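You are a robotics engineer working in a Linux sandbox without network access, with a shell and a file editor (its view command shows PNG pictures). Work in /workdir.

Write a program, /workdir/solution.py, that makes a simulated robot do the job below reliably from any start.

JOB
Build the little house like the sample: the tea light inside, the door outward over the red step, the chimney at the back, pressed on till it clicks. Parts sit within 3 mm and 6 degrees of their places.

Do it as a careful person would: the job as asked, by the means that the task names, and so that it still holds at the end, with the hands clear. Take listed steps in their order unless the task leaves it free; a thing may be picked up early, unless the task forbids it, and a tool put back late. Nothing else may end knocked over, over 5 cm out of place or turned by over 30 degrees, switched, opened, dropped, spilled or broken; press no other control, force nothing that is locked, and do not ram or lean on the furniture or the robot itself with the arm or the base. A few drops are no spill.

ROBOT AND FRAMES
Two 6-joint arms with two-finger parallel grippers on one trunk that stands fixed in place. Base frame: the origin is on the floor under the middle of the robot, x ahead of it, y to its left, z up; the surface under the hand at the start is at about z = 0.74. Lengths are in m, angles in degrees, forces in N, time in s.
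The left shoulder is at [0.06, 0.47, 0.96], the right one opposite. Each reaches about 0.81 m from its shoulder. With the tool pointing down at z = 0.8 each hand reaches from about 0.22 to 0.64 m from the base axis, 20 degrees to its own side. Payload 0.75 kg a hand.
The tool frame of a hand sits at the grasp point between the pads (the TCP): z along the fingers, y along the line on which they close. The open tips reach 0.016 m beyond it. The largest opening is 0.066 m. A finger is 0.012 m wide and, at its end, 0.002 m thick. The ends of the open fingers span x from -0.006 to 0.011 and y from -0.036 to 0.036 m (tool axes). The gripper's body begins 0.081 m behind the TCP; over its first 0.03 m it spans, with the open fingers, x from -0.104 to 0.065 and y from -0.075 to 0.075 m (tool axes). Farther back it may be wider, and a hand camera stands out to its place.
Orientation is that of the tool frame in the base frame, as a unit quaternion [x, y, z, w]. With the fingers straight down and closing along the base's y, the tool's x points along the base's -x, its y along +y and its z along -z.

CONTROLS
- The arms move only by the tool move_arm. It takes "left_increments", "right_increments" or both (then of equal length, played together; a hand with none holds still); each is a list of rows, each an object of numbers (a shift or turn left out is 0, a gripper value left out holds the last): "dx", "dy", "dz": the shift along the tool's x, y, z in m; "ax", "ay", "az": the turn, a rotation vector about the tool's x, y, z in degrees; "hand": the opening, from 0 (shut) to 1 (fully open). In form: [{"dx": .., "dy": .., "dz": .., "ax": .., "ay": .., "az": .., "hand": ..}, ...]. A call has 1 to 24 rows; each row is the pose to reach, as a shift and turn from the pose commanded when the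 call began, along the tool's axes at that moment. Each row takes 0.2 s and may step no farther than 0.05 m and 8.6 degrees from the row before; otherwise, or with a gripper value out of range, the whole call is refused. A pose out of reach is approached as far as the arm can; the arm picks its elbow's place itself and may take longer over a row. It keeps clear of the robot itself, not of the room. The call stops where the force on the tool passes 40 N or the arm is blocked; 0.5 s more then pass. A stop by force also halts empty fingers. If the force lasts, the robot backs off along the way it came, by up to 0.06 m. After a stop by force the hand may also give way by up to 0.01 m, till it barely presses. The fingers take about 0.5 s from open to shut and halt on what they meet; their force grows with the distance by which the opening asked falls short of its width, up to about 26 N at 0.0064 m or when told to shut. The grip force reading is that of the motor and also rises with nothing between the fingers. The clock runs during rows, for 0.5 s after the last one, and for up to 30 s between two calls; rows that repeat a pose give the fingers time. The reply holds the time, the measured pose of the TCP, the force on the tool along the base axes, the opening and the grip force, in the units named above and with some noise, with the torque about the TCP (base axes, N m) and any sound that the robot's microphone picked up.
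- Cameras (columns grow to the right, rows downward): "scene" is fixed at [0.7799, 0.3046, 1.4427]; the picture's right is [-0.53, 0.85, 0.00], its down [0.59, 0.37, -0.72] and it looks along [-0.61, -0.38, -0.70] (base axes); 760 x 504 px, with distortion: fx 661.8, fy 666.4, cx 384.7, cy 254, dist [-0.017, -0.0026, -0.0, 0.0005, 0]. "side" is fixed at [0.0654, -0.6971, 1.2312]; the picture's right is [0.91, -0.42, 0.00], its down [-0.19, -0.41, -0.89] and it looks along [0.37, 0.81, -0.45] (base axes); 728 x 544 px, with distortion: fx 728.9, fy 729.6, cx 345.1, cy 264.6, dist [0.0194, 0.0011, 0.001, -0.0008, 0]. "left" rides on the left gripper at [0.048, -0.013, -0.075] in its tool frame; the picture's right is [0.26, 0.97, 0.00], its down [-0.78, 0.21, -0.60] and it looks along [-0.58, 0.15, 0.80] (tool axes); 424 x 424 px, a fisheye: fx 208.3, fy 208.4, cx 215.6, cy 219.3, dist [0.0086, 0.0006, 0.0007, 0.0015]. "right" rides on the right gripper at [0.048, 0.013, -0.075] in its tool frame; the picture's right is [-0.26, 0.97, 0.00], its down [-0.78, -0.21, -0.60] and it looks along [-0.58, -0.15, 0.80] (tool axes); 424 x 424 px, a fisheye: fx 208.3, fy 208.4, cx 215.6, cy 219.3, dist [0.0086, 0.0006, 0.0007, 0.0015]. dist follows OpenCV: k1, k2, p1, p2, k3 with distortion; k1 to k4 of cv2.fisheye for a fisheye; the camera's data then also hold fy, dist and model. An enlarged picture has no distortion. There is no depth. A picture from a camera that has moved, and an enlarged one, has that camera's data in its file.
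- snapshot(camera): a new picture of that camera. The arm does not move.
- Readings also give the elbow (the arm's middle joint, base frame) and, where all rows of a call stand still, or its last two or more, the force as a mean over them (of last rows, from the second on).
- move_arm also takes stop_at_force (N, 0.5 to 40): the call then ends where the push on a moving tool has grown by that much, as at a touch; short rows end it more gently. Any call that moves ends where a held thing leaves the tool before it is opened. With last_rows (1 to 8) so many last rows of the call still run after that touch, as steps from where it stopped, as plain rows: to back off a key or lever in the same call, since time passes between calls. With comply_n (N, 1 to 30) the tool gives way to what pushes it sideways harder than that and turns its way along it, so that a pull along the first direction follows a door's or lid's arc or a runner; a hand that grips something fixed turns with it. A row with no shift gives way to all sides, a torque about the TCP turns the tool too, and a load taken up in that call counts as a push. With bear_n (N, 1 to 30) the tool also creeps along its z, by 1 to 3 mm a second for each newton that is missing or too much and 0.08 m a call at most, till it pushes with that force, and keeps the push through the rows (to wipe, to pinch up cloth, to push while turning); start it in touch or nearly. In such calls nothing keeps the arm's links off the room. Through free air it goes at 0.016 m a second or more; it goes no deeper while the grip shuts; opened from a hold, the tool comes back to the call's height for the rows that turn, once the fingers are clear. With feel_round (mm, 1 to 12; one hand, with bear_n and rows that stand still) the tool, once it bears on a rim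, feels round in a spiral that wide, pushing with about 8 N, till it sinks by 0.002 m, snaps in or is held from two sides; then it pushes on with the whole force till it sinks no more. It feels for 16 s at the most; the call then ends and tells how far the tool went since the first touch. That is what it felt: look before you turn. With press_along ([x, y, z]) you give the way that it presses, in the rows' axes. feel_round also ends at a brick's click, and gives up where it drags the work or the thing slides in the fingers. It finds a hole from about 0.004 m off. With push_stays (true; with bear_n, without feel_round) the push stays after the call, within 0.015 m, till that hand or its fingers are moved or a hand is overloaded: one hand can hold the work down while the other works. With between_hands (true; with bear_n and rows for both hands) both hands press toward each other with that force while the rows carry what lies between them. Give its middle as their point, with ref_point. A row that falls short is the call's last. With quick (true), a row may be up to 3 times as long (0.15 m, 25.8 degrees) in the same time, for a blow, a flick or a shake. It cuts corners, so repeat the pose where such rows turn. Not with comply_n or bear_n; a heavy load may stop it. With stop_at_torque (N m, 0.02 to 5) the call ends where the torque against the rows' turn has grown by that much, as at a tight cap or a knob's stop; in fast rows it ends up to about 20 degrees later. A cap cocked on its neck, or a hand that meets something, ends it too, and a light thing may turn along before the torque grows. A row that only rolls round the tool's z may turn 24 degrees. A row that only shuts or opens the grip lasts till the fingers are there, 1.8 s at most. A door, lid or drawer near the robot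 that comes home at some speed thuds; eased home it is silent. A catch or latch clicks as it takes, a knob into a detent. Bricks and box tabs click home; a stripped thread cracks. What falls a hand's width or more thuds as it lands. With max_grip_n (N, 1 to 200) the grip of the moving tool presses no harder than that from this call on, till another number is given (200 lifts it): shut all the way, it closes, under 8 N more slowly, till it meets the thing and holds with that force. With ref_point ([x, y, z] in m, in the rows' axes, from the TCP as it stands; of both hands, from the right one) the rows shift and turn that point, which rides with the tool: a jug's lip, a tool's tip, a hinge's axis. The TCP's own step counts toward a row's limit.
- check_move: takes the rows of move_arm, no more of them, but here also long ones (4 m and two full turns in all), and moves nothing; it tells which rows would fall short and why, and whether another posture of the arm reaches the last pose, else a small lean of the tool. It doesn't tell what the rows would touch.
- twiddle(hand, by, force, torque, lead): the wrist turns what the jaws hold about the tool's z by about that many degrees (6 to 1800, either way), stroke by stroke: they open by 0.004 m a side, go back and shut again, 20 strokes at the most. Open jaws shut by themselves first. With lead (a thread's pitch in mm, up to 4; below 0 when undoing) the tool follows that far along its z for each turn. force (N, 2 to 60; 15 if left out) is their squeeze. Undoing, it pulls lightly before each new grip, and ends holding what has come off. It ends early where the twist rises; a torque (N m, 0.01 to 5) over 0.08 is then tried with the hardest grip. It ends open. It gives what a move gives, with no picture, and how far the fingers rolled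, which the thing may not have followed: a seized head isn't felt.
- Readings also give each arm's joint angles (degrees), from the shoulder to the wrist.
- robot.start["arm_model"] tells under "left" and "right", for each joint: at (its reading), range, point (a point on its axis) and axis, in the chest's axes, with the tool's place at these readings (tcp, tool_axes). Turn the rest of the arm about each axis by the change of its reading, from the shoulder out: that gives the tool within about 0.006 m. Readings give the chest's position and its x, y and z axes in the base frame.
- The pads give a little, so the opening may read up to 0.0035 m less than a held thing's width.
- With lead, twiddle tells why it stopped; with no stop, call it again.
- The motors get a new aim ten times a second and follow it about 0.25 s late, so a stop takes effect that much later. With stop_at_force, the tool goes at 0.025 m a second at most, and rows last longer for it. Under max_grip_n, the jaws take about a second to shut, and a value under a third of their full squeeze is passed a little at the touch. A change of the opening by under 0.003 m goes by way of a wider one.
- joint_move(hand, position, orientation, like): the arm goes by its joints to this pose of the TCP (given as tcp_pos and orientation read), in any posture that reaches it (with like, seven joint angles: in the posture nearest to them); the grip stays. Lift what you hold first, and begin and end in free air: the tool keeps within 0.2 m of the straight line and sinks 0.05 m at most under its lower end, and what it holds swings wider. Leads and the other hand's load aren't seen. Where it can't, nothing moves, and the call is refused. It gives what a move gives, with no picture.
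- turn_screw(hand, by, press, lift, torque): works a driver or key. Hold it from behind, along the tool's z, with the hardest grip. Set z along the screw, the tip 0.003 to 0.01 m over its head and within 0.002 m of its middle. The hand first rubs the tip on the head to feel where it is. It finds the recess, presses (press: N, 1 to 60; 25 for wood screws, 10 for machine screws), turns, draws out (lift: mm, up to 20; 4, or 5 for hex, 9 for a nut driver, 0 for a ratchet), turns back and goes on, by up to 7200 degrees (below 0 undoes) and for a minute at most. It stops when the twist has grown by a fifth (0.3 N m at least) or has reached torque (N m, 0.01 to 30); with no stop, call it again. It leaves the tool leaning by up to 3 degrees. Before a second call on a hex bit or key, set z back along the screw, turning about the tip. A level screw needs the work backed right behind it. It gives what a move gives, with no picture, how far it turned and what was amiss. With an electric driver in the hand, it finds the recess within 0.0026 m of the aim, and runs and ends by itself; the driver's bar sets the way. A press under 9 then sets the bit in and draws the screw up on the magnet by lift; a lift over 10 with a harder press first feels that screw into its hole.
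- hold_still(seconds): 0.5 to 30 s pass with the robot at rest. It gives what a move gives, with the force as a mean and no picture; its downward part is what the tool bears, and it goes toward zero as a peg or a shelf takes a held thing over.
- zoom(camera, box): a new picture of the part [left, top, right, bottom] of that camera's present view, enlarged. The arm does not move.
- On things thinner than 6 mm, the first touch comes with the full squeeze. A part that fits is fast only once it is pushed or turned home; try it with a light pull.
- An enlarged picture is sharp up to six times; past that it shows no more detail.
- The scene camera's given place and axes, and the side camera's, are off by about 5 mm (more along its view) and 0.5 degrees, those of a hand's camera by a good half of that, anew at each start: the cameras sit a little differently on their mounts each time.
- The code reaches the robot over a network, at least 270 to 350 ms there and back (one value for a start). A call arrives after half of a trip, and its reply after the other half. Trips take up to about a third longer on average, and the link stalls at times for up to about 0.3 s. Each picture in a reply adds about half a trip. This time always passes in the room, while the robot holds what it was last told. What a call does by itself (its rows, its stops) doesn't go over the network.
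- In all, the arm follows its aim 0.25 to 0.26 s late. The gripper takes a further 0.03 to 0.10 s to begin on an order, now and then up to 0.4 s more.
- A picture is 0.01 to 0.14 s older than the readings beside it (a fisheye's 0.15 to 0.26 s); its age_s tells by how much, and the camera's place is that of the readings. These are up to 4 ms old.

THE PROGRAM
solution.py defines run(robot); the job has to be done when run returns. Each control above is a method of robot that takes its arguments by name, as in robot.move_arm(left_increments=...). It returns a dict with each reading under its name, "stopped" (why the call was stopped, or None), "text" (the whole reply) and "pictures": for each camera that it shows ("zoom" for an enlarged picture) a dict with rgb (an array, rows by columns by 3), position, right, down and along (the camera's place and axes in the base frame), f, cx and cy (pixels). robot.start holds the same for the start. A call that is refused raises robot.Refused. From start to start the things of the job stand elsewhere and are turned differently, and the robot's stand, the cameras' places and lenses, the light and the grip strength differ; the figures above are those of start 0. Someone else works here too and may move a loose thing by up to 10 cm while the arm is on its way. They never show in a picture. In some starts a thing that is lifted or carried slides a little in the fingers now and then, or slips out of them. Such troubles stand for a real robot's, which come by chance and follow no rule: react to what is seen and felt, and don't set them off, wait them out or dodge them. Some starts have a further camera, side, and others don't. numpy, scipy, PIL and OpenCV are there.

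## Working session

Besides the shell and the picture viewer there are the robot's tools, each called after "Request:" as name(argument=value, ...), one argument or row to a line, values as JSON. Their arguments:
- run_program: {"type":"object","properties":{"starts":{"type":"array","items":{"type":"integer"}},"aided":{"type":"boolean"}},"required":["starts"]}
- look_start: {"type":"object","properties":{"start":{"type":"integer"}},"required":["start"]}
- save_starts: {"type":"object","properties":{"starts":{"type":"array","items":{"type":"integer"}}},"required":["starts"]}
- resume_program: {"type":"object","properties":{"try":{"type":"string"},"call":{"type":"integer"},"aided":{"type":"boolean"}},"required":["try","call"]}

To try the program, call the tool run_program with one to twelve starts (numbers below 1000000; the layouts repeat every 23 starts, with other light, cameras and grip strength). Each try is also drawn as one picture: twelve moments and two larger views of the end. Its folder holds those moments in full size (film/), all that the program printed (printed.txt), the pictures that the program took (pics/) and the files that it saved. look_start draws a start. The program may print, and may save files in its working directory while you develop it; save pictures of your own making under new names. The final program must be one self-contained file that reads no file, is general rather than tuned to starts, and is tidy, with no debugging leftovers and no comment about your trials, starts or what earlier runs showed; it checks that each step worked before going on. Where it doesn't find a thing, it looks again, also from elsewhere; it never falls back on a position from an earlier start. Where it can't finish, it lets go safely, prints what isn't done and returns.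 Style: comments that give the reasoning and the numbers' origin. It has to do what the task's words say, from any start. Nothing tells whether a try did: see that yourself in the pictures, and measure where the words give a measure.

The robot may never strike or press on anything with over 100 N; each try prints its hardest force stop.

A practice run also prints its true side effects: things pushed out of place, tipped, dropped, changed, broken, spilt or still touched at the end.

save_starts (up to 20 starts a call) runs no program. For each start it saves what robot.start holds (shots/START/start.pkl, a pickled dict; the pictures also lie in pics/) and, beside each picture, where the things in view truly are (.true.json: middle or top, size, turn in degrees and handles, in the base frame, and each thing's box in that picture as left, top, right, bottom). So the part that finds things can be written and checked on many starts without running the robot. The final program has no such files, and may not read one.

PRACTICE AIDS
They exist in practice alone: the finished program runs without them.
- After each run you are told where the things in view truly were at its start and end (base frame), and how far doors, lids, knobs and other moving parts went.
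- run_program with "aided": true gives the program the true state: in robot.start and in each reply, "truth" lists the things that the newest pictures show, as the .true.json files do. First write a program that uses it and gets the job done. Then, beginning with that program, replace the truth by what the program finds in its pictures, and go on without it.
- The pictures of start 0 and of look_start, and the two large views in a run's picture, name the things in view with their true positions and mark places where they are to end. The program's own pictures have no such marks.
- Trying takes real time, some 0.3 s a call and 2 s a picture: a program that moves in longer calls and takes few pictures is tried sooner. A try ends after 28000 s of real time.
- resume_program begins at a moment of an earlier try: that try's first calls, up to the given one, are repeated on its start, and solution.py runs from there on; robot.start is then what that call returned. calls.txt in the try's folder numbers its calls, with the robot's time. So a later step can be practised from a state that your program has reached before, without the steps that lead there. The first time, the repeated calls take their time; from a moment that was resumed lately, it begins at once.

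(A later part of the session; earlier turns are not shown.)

View /workdir/dev/m.png

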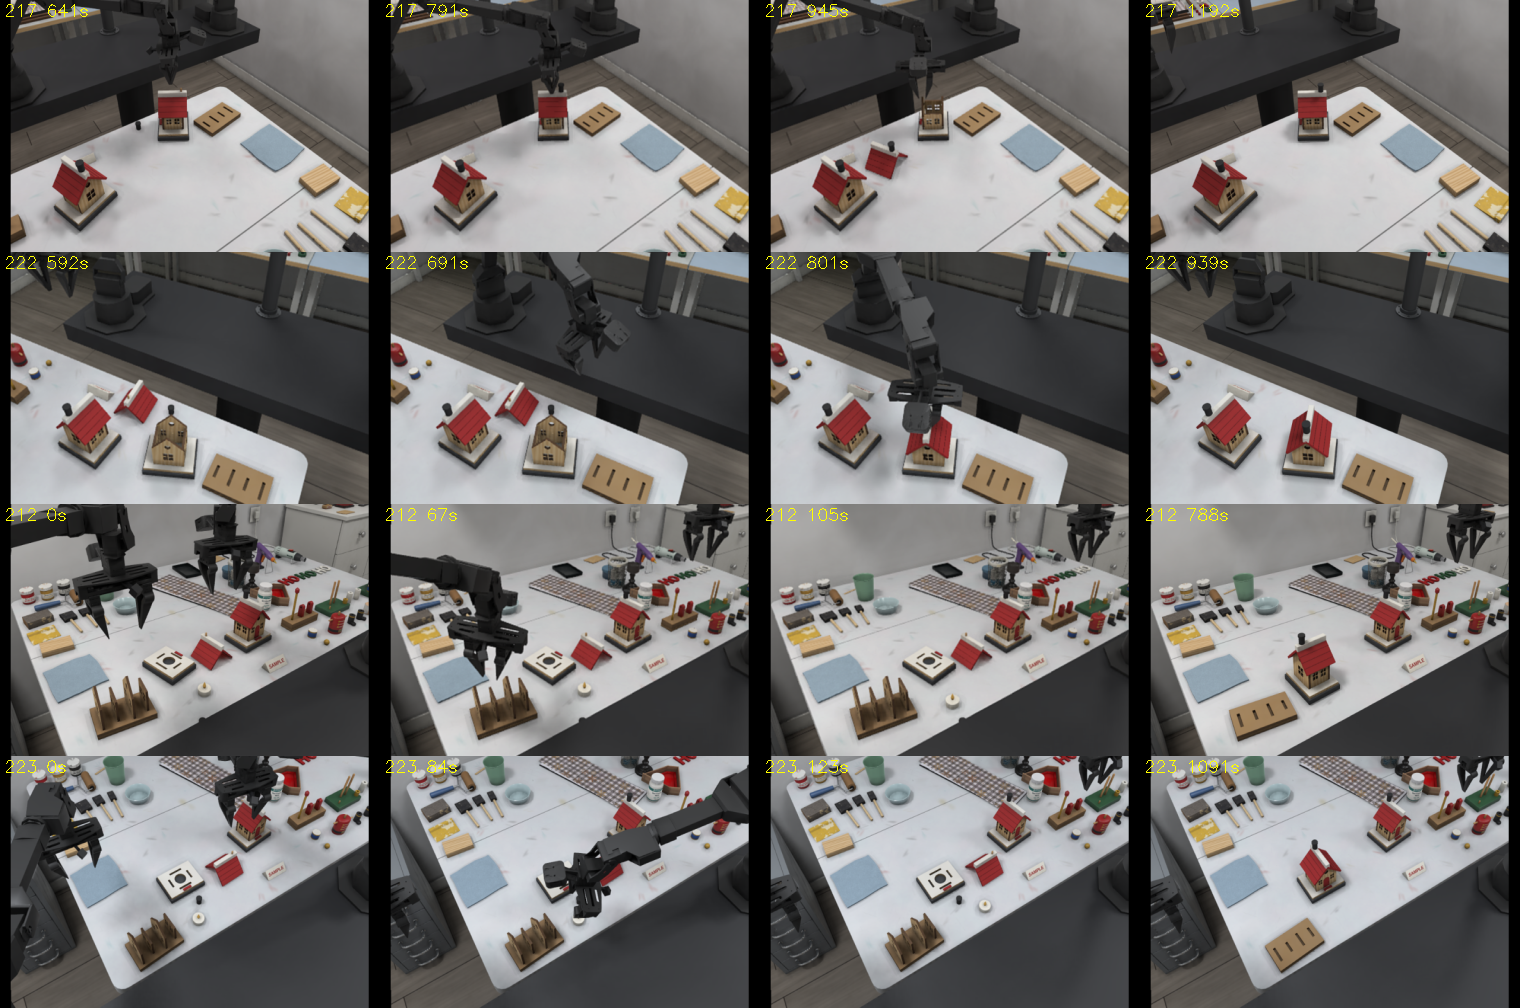

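Request:
run_program(
  starts=[224,225,226,227,228,229,230,231,232,233,234],
)

```text
start 224: the program ran to its end; ended at 956 s after 428 calls; force stops 0; side effects: none; picture: runs/040_start224/film.png
truly, at the start (base frame, m): house base middle [0.573, -0.137, 0.754], turned 38.0 degrees; battery tea light middle [0.41, -0.052, 0.758], turned 66.0 degrees; door gable middle [0.471, 0.089, 0.801], turned 8.0 degrees; window gable middle [0.461, 0.164, 0.801], turned 8.0 degrees; side wall middle [0.466, 0.126, 0.782], turned 8.0 degrees; side wall middle [0.476, 0.051, 0.782], turned 8.0 degrees; house roof middle [0.421, -0.227, 0.777], turned -85.0 degrees; chimney middle [0.434, -0.124, 0.752], turned -57.0 degrees; parts holder middle [0.469, 0.107, 0.748], turned -82.0 degrees; sample card middle [0.399, -0.365, 0.752], turned -90.0 degrees; finished house middle [0.559, -0.333, 0.823], turned -107.0 degrees; blue rag middle [0.689, 0.166, 0.743], its own corners [[0.607, 0.236, 0.743], [0.619, 0.089, 0.743], [0.765, 0.097, 0.746], [0.754, 0.244, 0.743]], 100% lying open
truly, at the end (base frame, m): house base middle [0.472, -0.06, 0.754], turned -13.0 degrees; battery tea light middle [0.473, -0.061, 0.776], turned -8.0 degrees; door gable middle [0.464, -0.091, 0.811], turned -14.0 degrees; window gable middle [0.48, -0.029, 0.811], turned -14.0 degrees; side wall middle [0.438, -0.052, 0.792], turned -103.0 degrees; side wall middle [0.506, -0.068, 0.792], turned 77.0 degrees; house roof middle [0.472, -0.059, 0.856], turned -14.0 degrees; chimney middle [0.479, -0.032, 0.894], turned -71.0 degrees; sample card middle [0.399, -0.365, 0.752], turned -90.0 degrees; staff middle [0.525, -0.587, 0.817], turned -90.0 degrees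; hat bobble middle [0.38, -0.6, 0.749], turned -90.0 degrees; toy drum middle [0.44, -0.6, 0.752], turned -90.0 degrees; finished house middle [0.559, -0.333, 0.823], turned -107.0 degrees; nutcracker body middle [0.415, -0.7, 0.778], turned -100.0 degrees; nutcracker arm middle [0.525, -0.635, 0.78], turned -90.0 degrees; parts holder middle [0.525, -0.635, 0.754], turned -90.0 degrees
The house is built.

start 225: the program ran to its end; ended at 961 s after 435 calls; force stops 0; side effects: none; picture: runs/040_start225/film.png
truly, at the start (base frame, m): house base middle [0.446, -0.163, 0.754], turned -63.0 degrees; battery tea light middle [0.284, -0.217, 0.758], turned -35.0 degrees; door gable middle [0.382, -0.008, 0.801], turned -3.0 degrees; window gable middle [0.386, 0.068, 0.801], turned -3.0 degrees; side wall middle [0.384, 0.03, 0.782], turned -3.0 degrees; side wall middle [0.38, -0.045, 0.782], turned -3.0 degrees; house roof middle [0.313, -0.32, 0.777], turned -81.0 degrees; chimney middle [0.417, -0.275, 0.752], turned -89.0 degrees; parts holder middle [0.383, 0.011, 0.748], turned -93.0 degrees; finished house middle [0.463, -0.439, 0.823], turned -115.0 degrees; blue rag middle [0.589, 0.066, 0.743], its own corners [[0.507, 0.136, 0.743], [0.519, -0.011, 0.743], [0.665, -0.003, 0.746], [0.654, 0.144, 0.743]], 100% lying open; sample card middle [0.299, -0.465, 0.752], turned -90.0 degrees; staff middle [0.425, -0.687, 0.817], turned -90.0 degrees
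truly, at the end (base frame, m): house base middle [0.446, -0.163, 0.754], turned -63.0 degrees; battery tea light middle [0.447, -0.162, 0.776], turned -162.0 degrees; door gable middle [0.417, -0.177, 0.811], turned -63.0 degrees; window gable middle [0.474, -0.148, 0.811], turned 117.0 degrees; side wall middle [0.43, -0.131, 0.792], turned 27.0 degrees; side wall middle [0.461, -0.194, 0.792], turned 27.0 degrees; house roof middle [0.445, -0.163, 0.855], turned -63.0 degrees; chimney middle [0.47, -0.15, 0.894], turned -92.0 degrees; sample card middle [0.299, -0.465, 0.752], turned -90.0 degrees; finished house middle [0.463, -0.439, 0.823], turned -115.0 degrees; staff middle [0.425, -0.687, 0.817], turned -90.0 degrees; toy drum middle [0.34, -0.7, 0.752], turned -90.0 degrees; hat bobble middle [0.28, -0.7, 0.749], turned -90.0 degrees; nutcracker arm middle [0.425, -0.735, 0.78], turned -90.0 degrees
Trouble: the roof does not go in.
The house is built.

start 226: the program ran to its end; ended at 930 s after 427 calls; force stops 0; side effects: none; picture: runs/040_start226/film.png
truly, at the start (base frame, m): house base middle [0.475, -0.066, 0.754], turned -74.0 degrees; battery tea light middle [0.304, 0.021, 0.758], turned -55.0 degrees; door gable middle [0.345, 0.147, 0.801], turned 4.0 degrees; window gable middle [0.339, 0.223, 0.801], turned 4.0 degrees; side wall middle [0.342, 0.185, 0.782], turned 4.0 degrees; side wall middle [0.347, 0.11, 0.782], turned 4.0 degrees; house roof middle [0.293, -0.142, 0.777], turned -27.0 degrees; chimney middle [0.304, -0.039, 0.752], turned 87.0 degrees; parts holder middle [0.343, 0.166, 0.748], turned -86.0 degrees; finished house middle [0.421, -0.333, 0.823], turned -89.0 degrees; sample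 card middle [0.299, -0.315, 0.752], turned -90.0 degrees; blue rag middle [0.589, 0.216, 0.743], its own corners [[0.507, 0.286, 0.743], [0.519, 0.139, 0.743], [0.665, 0.147, 0.746], [0.654, 0.294, 0.743]], 100% lying open
truly, at the end (base frame, m): house base middle [0.385, 0.005, 0.754], turned -85.0 degrees; battery tea light middle [0.385, 0.005, 0.776], turned -51.0 degrees; door gable middle [0.353, 0.003, 0.811], turned -85.0 degrees; window gable middle [0.418, 0.009, 0.811], turned -86.0 degrees; side wall middle [0.383, 0.04, 0.792], turned 5.0 degrees; side wall middle [0.388, -0.03, 0.792], turned 4.0 degrees; house roof middle [0.385, 0.006, 0.856], turned -85.0 degrees; chimney middle [0.413, 0.008, 0.894], turned 31.0 degrees; staff middle [0.425, -0.537, 0.817], turned -90.0 degrees; finished house middle [0.421, -0.333, 0.823], turned -89.0 degrees; sample card middle [0.299, -0.315, 0.752], turned -90.0 degrees; hat bobble middle [0.28, -0.55, 0.749], turned -90.0 degrees; toy drum middle [0.34, -0.55, 0.752], turned -90.0 degrees; nutcracker arm middle [0.425, -0.585, 0.78], turned -90.0 degrees; nutcracker body middle [0.315, -0.65, 0.778], turned -100.0 degrees; parts holder middle [0.425, -0.585, 0.754], turned -90.0 degrees
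The house is built.

start 227: the program ran to its end; ended at 1148 s after 516 calls; force stops 0; side effects: none; picture: runs/040_start227/film.png
truly, at the start (base frame, m): house base middle [0.591, -0.12, 0.754], turned -96.0 degrees; battery tea light middle [0.449, -0.065, 0.758], turned 6.0 degrees; door gable middle [0.474, 0.043, 0.801], turned -1.0 degrees; window gable middle [0.475, 0.119, 0.801], turned -1.0 degrees; side wall middle [0.474, 0.081, 0.782], turned -1.0 degrees; side wall middle [0.474, 0.005, 0.782], turned -1.0 degrees; house roof middle [0.555, -0.283, 0.777], turned -166.0 degrees; chimney middle [0.446, -0.206, 0.752], turned -20.0 degrees; parts holder middle [0.474, 0.062, 0.748], turned -91.0 degrees; sample card middle [0.449, -0.415, 0.752], turned -90.0 degrees; finished house middle [0.569, -0.441, 0.823], turned -92.0 degrees
truly, at the end (base frame, m): house base middle [0.441, -0.111, 0.754], turned -16.0 degrees; battery tea light middle [0.441, -0.112, 0.776], turned 63.0 degrees; door gable middle [0.432, -0.142, 0.811], turned -17.0 degrees; window gable middle [0.45, -0.081, 0.811], turned -17.0 degrees; side wall middle [0.408, -0.102, 0.792], turned -107.0 degrees; side wall middle [0.475, -0.122, 0.792], turned 73.0 degrees; house roof middle [0.441, -0.112, 0.855], turned -17.0 degrees; chimney middle [0.449, -0.085, 0.894], turned -40.0 degrees; sample card middle [0.449, -0.415, 0.752], turned -90.0 degrees; finished house middle [0.569, -0.441, 0.823], turned -92.0 degrees; hat bobble middle [0.43, -0.65, 0.749], turned -90.0 degrees; staff middle [0.575, -0.637, 0.817], turned -90.0 degrees; toy drum middle [0.49, -0.65, 0.752], turned -90.0 degrees
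Trouble: the fingers missed the base.
Trouble: the fingers missed the base.
Trouble: the fingers missed the base.
Trouble: the roof is not where it was.
The house is built.

start 228: the program ran to its end; ended at 723 s after 350 calls; force stops 0; side effects: none; picture: runs/040_start228/film.png
truly, at the start (base frame, m): house base middle [0.507, -0.23, 0.754], turned -88.0 degrees; battery tea light middle [0.376, -0.129, 0.758], turned -139.0 degrees; door gable middle [0.377, 0.04, 0.801], turned 25.0 degrees; window gable middle [0.345, 0.109, 0.801], turned 25.0 degrees; side wall middle [0.361, 0.074, 0.782], turned 25.0 degrees; side wall middle [0.393, 0.005, 0.782], turned 25.0 degrees; house roof middle [0.369, -0.288, 0.777], turned -84.0 degrees; chimney middle [0.388, -0.188, 0.752], turned 36.0 degrees; parts holder middle [0.369, 0.057, 0.748], turned -65.0 degrees; finished house middle [0.488, -0.431, 0.823], turned -83.0 degrees; sample card middle [0.349, -0.415, 0.752], turned -90.0 degrees; blue rag middle [0.639, 0.116, 0.743], its own corners [[0.557, 0.186, 0.743], [0.569, 0.039, 0.743], [0.715, 0.047, 0.746], [0.704, 0.194, 0.743]], 100% lying open; staff middle [0.475, -0.637, 0.817], turned -90.0 degrees
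truly, at the end (base frame, m): house base middle [0.507, -0.23, 0.754], turned -88.0 degrees; battery tea light middle [0.507, -0.23, 0.776], turned -166.0 degrees; door gable middle [0.475, -0.231, 0.811], turned -88.0 degrees; window gable middle [0.54, -0.229, 0.811], turned 92.0 degrees; side wall middle [0.505, -0.195, 0.792], turned 2.0 degrees; side wall middle [0.508, -0.265, 0.792], turned 2.0 degrees; house roof middle [0.506, -0.23, 0.856], turned -88.0 degrees; chimney middle [0.534, -0.229, 0.894], turned 38.0 degrees; sample card middle [0.349, -0.415, 0.752], turned -90.0 degrees; finished house middle [0.488, -0.431, 0.823], turned -83.0 degrees; staff middle [0.475, -0.637, 0.817], turned -90.0 degrees; hat bobble middle [0.33, -0.65, 0.749], turned -90.0 degrees; toy drum middle [0.39, -0.65, 0.752], turned -90.0 degrees
The house is built.

start 229: the program ran to its end; ended at 830 s after 402 calls; force stops 0; side effects: none; picture: runs/040_start229/film.png
truly, at the start (base frame, m): house base middle [0.453, -0.096, 0.754], turned 4.0 degrees; battery tea light middle [0.312, -0.146, 0.758], turned -77.0 degrees; door gable middle [0.386, 0.04, 0.801], turned -11.0 degrees; window gable middle [0.4, 0.114, 0.801], turned -11.0 degrees; side wall middle [0.393, 0.077, 0.782], turned -11.0 degrees; side wall middle [0.378, 0.002, 0.782], turned -11.0 degrees; house roof middle [0.466, -0.25, 0.777], turned -37.0 degrees; chimney middle [0.371, -0.274, 0.752], turned 162.0 degrees; parts holder middle [0.389, 0.058, 0.748], turned -101.0 degrees; sample card middle [0.349, -0.415, 0.752], turned -90.0 degrees; finished house middle [0.515, -0.416, 0.823], turned -123.0 degrees
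truly, at the end (base frame, m): house base middle [0.439, -0.103, 0.754], turned -7.0 degrees; battery tea light middle [0.439, -0.102, 0.776], turned -114.0 degrees; door gable middle [0.435, -0.135, 0.811], turned -8.0 degrees; window gable middle [0.443, -0.071, 0.811], turned -8.0 degrees; side wall middle [0.404, -0.098, 0.792], turned -97.0 degrees; side wall middle [0.474, -0.108, 0.792], turned 83.0 degrees; house roof middle [0.439, -0.103, 0.856], turned -7.0 degrees; chimney middle [0.442, -0.075, 0.894], turned 178.0 degrees; sample card middle [0.349, -0.415, 0.752], turned -90.0 degrees; finished house middle [0.515, -0.416, 0.823], turned -123.0 degrees; staff middle [0.475, -0.637, 0.817], turned -90.0 degrees; hat bobble middle [0.33, -0.65, 0.749], turned -90.0 degrees; toy drum middle [0.39, -0.65, 0.752], turned -90.0 degrees; nutcracker arm middle [0.475, -0.685, 0.78], turned -90.0 degrees; nutcracker body middle [0.365, -0.75, 0.778], turned -100.0 degrees; parts holder middle [0.475, -0.685, 0.754], turned -90.0 degrees
Trouble: the roof is not where it was.
The house is built.

start 230: the program ran to its end; ended at 805 s after 370 calls; force stops 0; side effects: none; picture: runs/040_start230/film.png
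truly, at the start (base frame, m): house base middle [0.469, -0.101, 0.754], turned 99.0 degrees; battery tea light middle [0.388, 0.056, 0.758], turned -8.0 degrees; door gable middle [0.429, 0.167, 0.801], turned 29.0 degrees; window gable middle [0.391, 0.233, 0.801], turned 29.0 degrees; side wall middle [0.41, 0.2, 0.782], turned 29.0 degrees; side wall middle [0.447, 0.134, 0.782], turned 29.0 degrees; house roof middle [0.323, -0.121, 0.777], turned -86.0 degrees; chimney middle [0.363, -0.01, 0.752], turned -73.0 degrees; parts holder middle [0.419, 0.183, 0.748], turned -61.0 degrees; finished house middle [0.425, -0.259, 0.823], turned -92.0 degrees; sample card middle [0.299, -0.265, 0.752], turned -90.0 degrees; blue rag middle [0.589, 0.266, 0.743], its own corners [[0.507, 0.336, 0.743], [0.519, 0.189, 0.743], [0.665, 0.197, 0.746], [0.654, 0.344, 0.743]], 100% lying open; staff middle [0.425, -0.487, 0.817], turned -90.0 degrees
truly, at the end (base frame, m): house base middle [0.451, 0.008, 0.754], turned 98.0 degrees; battery tea light middle [0.451, 0.009, 0.776], turned -29.0 degrees; door gable middle [0.482, 0.013, 0.811], turned 98.0 degrees; window gable middle [0.419, 0.004, 0.811], turned -82.0 degrees; side wall middle [0.455, -0.026, 0.792], turned 8.0 degrees; side wall middle [0.446, 0.043, 0.792], turned 8.0 degrees; house roof middle [0.451, 0.008, 0.855], turned 98.0 degrees; chimney middle [0.423, 0.005, 0.894], turned -126.0 degrees; staff middle [0.425, -0.487, 0.817], turned -90.0 degrees; hat bobble middle [0.28, -0.5, 0.749], turned -90.0 degrees; toy drum middle [0.34, -0.5, 0.752], turned -90.0 degrees; nutcracker arm middle [0.425, -0.535, 0.78], turned -90.0 degrees; nutcracker body middle [0.315, -0.6, 0.778], turned -100.0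 degrees; nutcracker arm middle [0.425, -0.583, 0.78], turned -90.0 degrees; sample card middle [0.299, -0.265, 0.752], turned -90.0 degrees; finished house middle [0.425, -0.259, 0.823], turned -92.0 degrees
The house is built.

start 231: the program ran to its end; ended at 870 s after 392 calls; force stops 0; side effects: none; picture: runs/040_start231/film.png
truly, at the start (base frame, m): house base middle [0.433, -0.13, 0.754], turned -144.0 degrees; battery tea light middle [0.31, -0.027, 0.758], turned -67.0 degrees; door gable middle [0.414, 0.034, 0.801], turned -17.0 degrees; window gable middle [0.436, 0.107, 0.801], turned -17.0 degrees; side wall middle [0.425, 0.07, 0.782], turned -17.0 degrees; side wall middle [0.403, -0.003, 0.782], turned -17.0 degrees; house roof middle [0.372, -0.276, 0.777], turned -91.0 degrees; chimney middle [0.252, -0.126, 0.752], turned 35.0 degrees; finished house middle [0.447, -0.451, 0.823], turned -125.0 degrees; sample card middle [0.299, -0.415, 0.752], turned -90.0 degrees; staff middle [0.425, -0.637, 0.817], turned -90.0 degrees; parts holder middle [0.419, 0.052, 0.748], turned -107.0 degrees; decoupage glue lid middle [0.583, -0.652, 0.832], turned -110.0 degrees; decoupage glue jar middle [0.583, -0.652, 0.788], turned -110.0 degrees; nutcracker arm middle [0.425, -0.685, 0.78], turned -90.0 degrees; toy drum middle [0.34, -0.65, 0.752], turned -90.0 degrees
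truly, at the end (base frame, m): house base middle [0.378, -0.125, 0.754], turned -95.0 degrees; battery tea light middle [0.378, -0.125, 0.776], turned -47.0 degrees; door gable middle [0.346, -0.121, 0.811], turned -95.0 degrees; window gable middle [0.411, -0.128, 0.811], turned -95.0 degrees; side wall middle [0.381, -0.09, 0.792], turned -5.0 degrees; side wall middle [0.375, -0.16, 0.792], turned -5.0 degrees; house roof middle [0.379, -0.124, 0.856], turned -96.0 degrees; chimney middle [0.406, -0.127, 0.894], turned -88.0 degrees; sample card middle [0.299, -0.415, 0.752], turned -90.0 degrees; finished house middle [0.447, -0.451, 0.823], turned -125.0 degrees; staff middle [0.425, -0.637, 0.817], turned -90.0 degrees; toy drum middle [0.34, -0.65, 0.752], turned -90.0 degrees; hat bobble middle [0.28, -0.65, 0.749], turned -90.0 degrees; nutcracker arm middle [0.425, -0.685, 0.78], turned -90.0 degrees; parts holder middle [0.425, -0.685, 0.754], turned -90.0 degrees; decoupage glue lid middle [0.583, -0.652, 0.832], turned -110.0 degrees
The house is built.

start 232: the program ran to its end; ended at 982 s after 450 calls; force stops 0; side effects: none; picture: runs/040_start232/film.png
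truly, at the start (base frame, m): house base middle [0.573, -0.121, 0.754], turned 37.0 degrees; battery tea light middle [0.391, -0.101, 0.758], turned 87.0 degrees; door gable middle [0.493, 0.085, 0.801], turned -18.0 degrees; window gable middle [0.517, 0.158, 0.801], turned -18.0 degrees; side wall middle [0.505, 0.122, 0.782], turned -18.0 degrees; side wall middle [0.481, 0.049, 0.782], turned -18.0 degrees; house roof middle [0.423, -0.2, 0.777], turned -96.0 degrees; chimney middle [0.415, -0.051, 0.752], turned 65.0 degrees; sample card middle [0.399, -0.365, 0.752], turned -90.0 degrees; finished house middle [0.523, -0.408, 0.823], turned -74.0 degrees; parts holder middle [0.499, 0.103, 0.748], turned -108.0 degrees
truly, at the end (base frame, m): house base middle [0.42, -0.038, 0.754], turned -14.0 degrees; battery tea light middle [0.42, -0.038, 0.776], turned 42.0 degrees; door gable middle [0.412, -0.07, 0.811], turned -15.0 degrees; window gable middle [0.428, -0.007, 0.811], turned -14.0 degrees; side wall middle [0.386, -0.03, 0.792], turned -104.0 degrees; side wall middle [0.454, -0.047, 0.792], turned -104.0 degrees; house roof middle [0.42, -0.04, 0.856], turned -14.0 degrees; chimney middle [0.426, -0.012, 0.894], turned -38.0 degrees; sample card middle [0.399, -0.365, 0.752], turned -90.0 degrees; finished house middle [0.523, -0.408, 0.823], turned -74.0 degrees; staff middle [0.525, -0.587, 0.817], turned -90.0 degrees; hat bobble middle [0.38, -0.6, 0.749], turned -90.0 degrees; toy drum middle [0.44, -0.6, 0.752], turned -90.0 degrees; nutcracker body middle [0.415, -0.7, 0.778], turned -100.0 degrees; nutcracker arm middle [0.525, -0.635, 0.78], turned -90.0 degrees; parts holder middle [0.525, -0.635, 0.754], turned -90.0 degrees
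The house is built.

start 233: the program ran to its end; ended at 824 s after 377 calls; force stops 0; side effects: none; picture: runs/040_start233/film.png
truly, at the start (base frame, m): house base middle [0.471, -0.022, 0.754], turned 30.0 degrees; battery tea light middle [0.297, 0.159, 0.758], turned -121.0 degrees; door gable middle [0.416, 0.165, 0.801], turned 10.0 degrees; window gable middle [0.403, 0.24, 0.801], turned 10.0 degrees; side wall middle [0.41, 0.202, 0.782], turned 10.0 degrees; side wall middle [0.423, 0.128, 0.782], turned 10.0 degrees; house roof middle [0.308, -0.085, 0.777], turned -86.0 degrees; chimney middle [0.329, 0.09, 0.752], turned -14.0 degrees; parts holder middle [0.413, 0.184, 0.748], turned -80.0 degrees; finished house middle [0.429, -0.276, 0.823], turned -99.0 degrees; sample card middle [0.299, -0.265, 0.752], turned -90.0 degrees; blue rag middle [0.589, 0.266, 0.743], its own corners [[0.507, 0.336, 0.743], [0.519, 0.189, 0.743], [0.665, 0.197, 0.746], [0.654, 0.344, 0.743]], 100% lying open; staff middle [0.425, -0.487, 0.817], turned -90.0 degrees
truly, at the end (base frame, m): house base middle [0.434, 0.006, 0.754], turned 9.0 degrees; battery tea light middle [0.434, 0.005, 0.776], turned -53.0 degrees; door gable middle [0.439, -0.026, 0.811], turned 8.0 degrees; window gable middle [0.43, 0.038, 0.811], turned 9.0 degrees; side wall middle [0.4, 0.001, 0.792], turned -81.0 degrees; side wall middle [0.469, 0.011, 0.792], turned -81.0 degrees; house roof middle [0.434, 0.006, 0.856], turned 9.0 degrees; chimney middle [0.43, 0.034, 0.894], turned 82.0 degrees; staff middle [0.425, -0.487, 0.817], turned -90.0 degrees; hat bobble middle [0.28, -0.5, 0.749], turned -90.0 degrees; toy drum middle [0.34, -0.5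, 0.752], turned -90.0 degrees; nutcracker arm middle [0.425, -0.535, 0.78], turned -90.0 degrees; nutcracker body middle [0.315, -0.6, 0.778], turned -100.0 degrees; finished house middle [0.429, -0.276, 0.823], turned -99.0 degrees; nutcracker arm middle [0.425, -0.583, 0.78], turned -90.0 degrees; sample card middle [0.299, -0.265, 0.752], turned -90.0 degrees
Trouble: the chimney is not where it was.
The house is built.

start 234: the program ran to its end; ended at 1276 s after 598 calls; force stops 0; side effects: none; picture: runs/040_start234/film.png
truly, at the start (base frame, m): house base middle [0.47, -0.212, 0.754], turned -5.0 degrees; battery tea light middle [0.362, -0.121, 0.758], turned -97.0 degrees; door gable middle [0.301, 0.03, 0.801], turned -4.0 degrees; window gable middle [0.307, 0.106, 0.801], turned -4.0 degrees; side wall middle [0.304, 0.068, 0.782], turned -4.0 degrees; side wall middle [0.298, -0.008, 0.782], turned -4.0 degrees; house roof middle [0.323, -0.253, 0.777], turned -89.0 degrees; chimney middle [0.243, -0.204, 0.752], turned 133.0 degrees; parts holder middle [0.303, 0.049, 0.748], turned -94.0 degrees; finished house middle [0.43, -0.435, 0.823], turned -121.0 degrees; sample card middle [0.299, -0.415, 0.752], turned -90.0 degrees; blue rag middle [0.589, 0.116, 0.743], its own corners [[0.507, 0.186, 0.743], [0.519, 0.039, 0.743], [0.665, 0.047, 0.746], [0.654, 0.194, 0.743]], 100% lying open; staff middle [0.425, -0.637, 0.817], turned -90.0 degrees; toy drum middle [0.34, -0.65, 0.752], turned -90.0 degrees; hat bobble middle [0.28, -0.65, 0.749], turned -90.0 degrees; nutcracker arm middle [0.425, -0.685, 0.78], turned -90.0 degrees
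truly, at the end (base frame, m): house base middle [0.431, -0.09, 0.754], turned -15.0 degrees; battery tea light middle [0.432, -0.09, 0.776], turned -141.0 degrees; door gable middle [0.423, -0.12, 0.811], turned -16.0 degrees; window gable middle [0.439, -0.059, 0.811], turned -16.0 degrees; side wall middle [0.398, -0.08, 0.792], turned 75.0 degrees; side wall middle [0.465, -0.099, 0.792], turned 75.0 degrees; house roof middle [0.431, -0.09, 0.856], turned -15.0 degrees; chimney middle [0.438, -0.063, 0.894], turned 12.0 degrees; sample card middle [0.299, -0.415, 0.752], turned -90.0 degrees; finished house middle [0.43, -0.435, 0.823], turned -121.0 degrees; staff middle [0.425, -0.637, 0.817], turned -90.0 degrees; hat bobble middle [0.28, -0.65, 0.749], turned -90.0 degrees; toy drum middle [0.34, -0.65, 0.752], turned -90.0 degrees
Trouble: the chimney is not where it was.
The house is built.
```

```bash
cd /workdir && md5sum solution.py old/solution_v12.py && wc -l solution.py && cat dev/fin.py && ls && ls -dt */ | head -20
```

```text
9965dbf26ee3404a9578faa3b5941a5a  solution.py
9965dbf26ee3404a9578faa3b5941a5a  old/solution_v12.py
2640 solution.py
import numpy as np,sys
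# start | base x y yaw | light x y | door x y yaw | window x y yaw | side x y yaw | side x y yaw | roof x y yaw | chimney x y
for l in sys.stdin:
    if not l.strip(): continue
    n,*p=l.split('|');p=[np.array(x.split(),float) for x in p];b=p[0];a=np.radians(b[2]);R=np.array([[np.cos(a),np.sin(a)],[-np.sin(a),np.cos(a)]])
    out=[]
    for q,seats,m in zip(p[1:],([(0,0)],[(0,-32)],[(0,32)],[(35,0),(-35,0)],[(35,0),(-35,0)],[(0,0)],[(0,28)]),(0,(0,360),(0,180),(90,180),(90,180),(0,360),0)):
        if not len(q): out.append((np.nan,0));continue
        d=min(np.linalg.norm(R@(q[:2]-b[:2])-s) for s in seats);out.append((d,abs((q[2]-b[2]-m[0]+m[1]/2)%m[1]-m[1]/2) if m else 0))
    print(n,' '.join('%.1f/%d'%o for o in out),' worst %.1f mm %d deg'%tuple(np.nanmax(out,0)))
build.py
dev
mk.sh
old
pics
runs
shots
solution.py
src
start0
runs/
old/
dev/
src/
shots/
pics/
start0/
```

```bash
cd /workdir && grep -n -i -E "open\(|pickle|imwrite|truth|\.save\(|np\.load|import " solution.py | head -40
```

```text
12:import copy
13:from collections import defaultdict, namedtuple
14:from functools import cached_property, lru_cache, partial, reduce
15:from itertools import chain, islice, product
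17:import cv2
18:import numpy as np
19:from scipy.ndimage import binary_dilation, distance_transform_edt, grey_dilation
20:from scipy.sparse import coo_matrix
21:from scipy.sparse.csgraph import dijkstra
22:from scipy.spatial import ConvexHull, KDTree
23:from scipy.spatial.transform import Rotation
1224:    def open(self, view):
1276:            fits = [Fit(self.open(view), [body]) for view in views]
1294:                    found += guesses(self.open(view), body.shape, body.turns, tile, TILE, self.world.bodies())
```

```bash
cd /workdir && ls -dt runs/* | head -26; d=$(ls -dt runs/* | head -1); ls $d; ls $d/* | head -40; tail -20 $d/printed.txt
```

```text
runs/040_start234
runs/040_start227
runs/040_start225
runs/040_start226
runs/040_start232
runs/040_start224
runs/040_start231
runs/040_start229
runs/040_start233
runs/040_start230
runs/040_start228
runs/039_start217
runs/039_start223
runs/039_start220
runs/039_start222
runs/039_start221
runs/039_start214
runs/039_start218
runs/039_start216
runs/039_start215
runs/039_start219
runs/039_start212
runs/039_start213
runs/038_start154
runs/037_start154
runs/037_start151
calls.txt
film
film.png
pics
printed.txt
solution.py
runs/040_start234/calls.txt
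runs/040_start234/film.png
runs/040_start234/printed.txt
runs/040_start234/solution.py

runs/040_start234/film:
00_0s.png
01_47s.png
02_90s.png
03_170s.png
04_256s.png
05_393s.png
06_568s.png
07_676s.png
08_791s.png
09_932s.png
10_1118s.png
11_1276s.png

runs/040_start234/pics:
000_left.json
000_left.png
000_right.json
000_right.png
000_scene.json
000_scene.png
000_side.json
000_side.png
010_scene.json
010_scene.png
011_zoom.json
011_zoom.png
012_zoom.json
012_zoom.png
013_zoom.json
013_zoom.png
014_zoom.json
014_zoom.png
015_zoom.json
015_zoom.png
Trouble: the chimney is not where it was.
The house is built.
```

```bash
cd /workdir && for d in $(ls -d runs/039_* runs/040_* | sort); do echo "== $d $(md5sum < $d/solution.py | cut -c1-8)"; cat $d/printed.txt; done
```

```text
== runs/039_start212 9965dbf2
Trouble: the tea light is not where it was.
The house is built.
== runs/039_start213 9965dbf2
The house is built.
== runs/039_start214 9965dbf2
Trouble: the fingers missed the base.
The house is built.
== runs/039_start215 9965dbf2
The house is built.
== runs/039_start216 9965dbf2
The house is built.
== runs/039_start217 9965dbf2
Trouble: the roof slipped out of the fingers.
The house is built.
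== runs/039_start218 9965dbf2
The house is built.
== runs/039_start219 9965dbf2
The house is built.
== runs/039_start220 9965dbf2
The house is built.
== runs/039_start221 9965dbf2
The house is built.
== runs/039_start222 9965dbf2
Trouble: the roof slipped out of the fingers.
The house is built.
== runs/039_start223 9965dbf2
Trouble: the tea light is not where it was.
The house is built.
== runs/040_start224 9965dbf2
The house is built.
== runs/040_start225 9965dbf2
Trouble: the roof does not go in.
The house is built.
== runs/040_start226 9965dbf2
The house is built.
== runs/040_start227 9965dbf2
Trouble: the fingers missed the base.
Trouble: the fingers missed the base.
Trouble: the fingers missed the base.
Trouble: the roof is not where it was.
The house is built.
== runs/040_start228 9965dbf2
The house is built.
== runs/040_start229 9965dbf2
Trouble: the roof is not where it was.
The house is built.
== runs/040_start230 9965dbf2
The house is built.
== runs/040_start231 9965dbf2
The house is built.
== runs/040_start232 9965dbf2
The house is built.
== runs/040_start233 9965dbf2
Trouble: the chimney is not where it was.
The house is built.
== runs/040_start234 9965dbf2
Trouble: the chimney is not where it was.
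The house is built.
```

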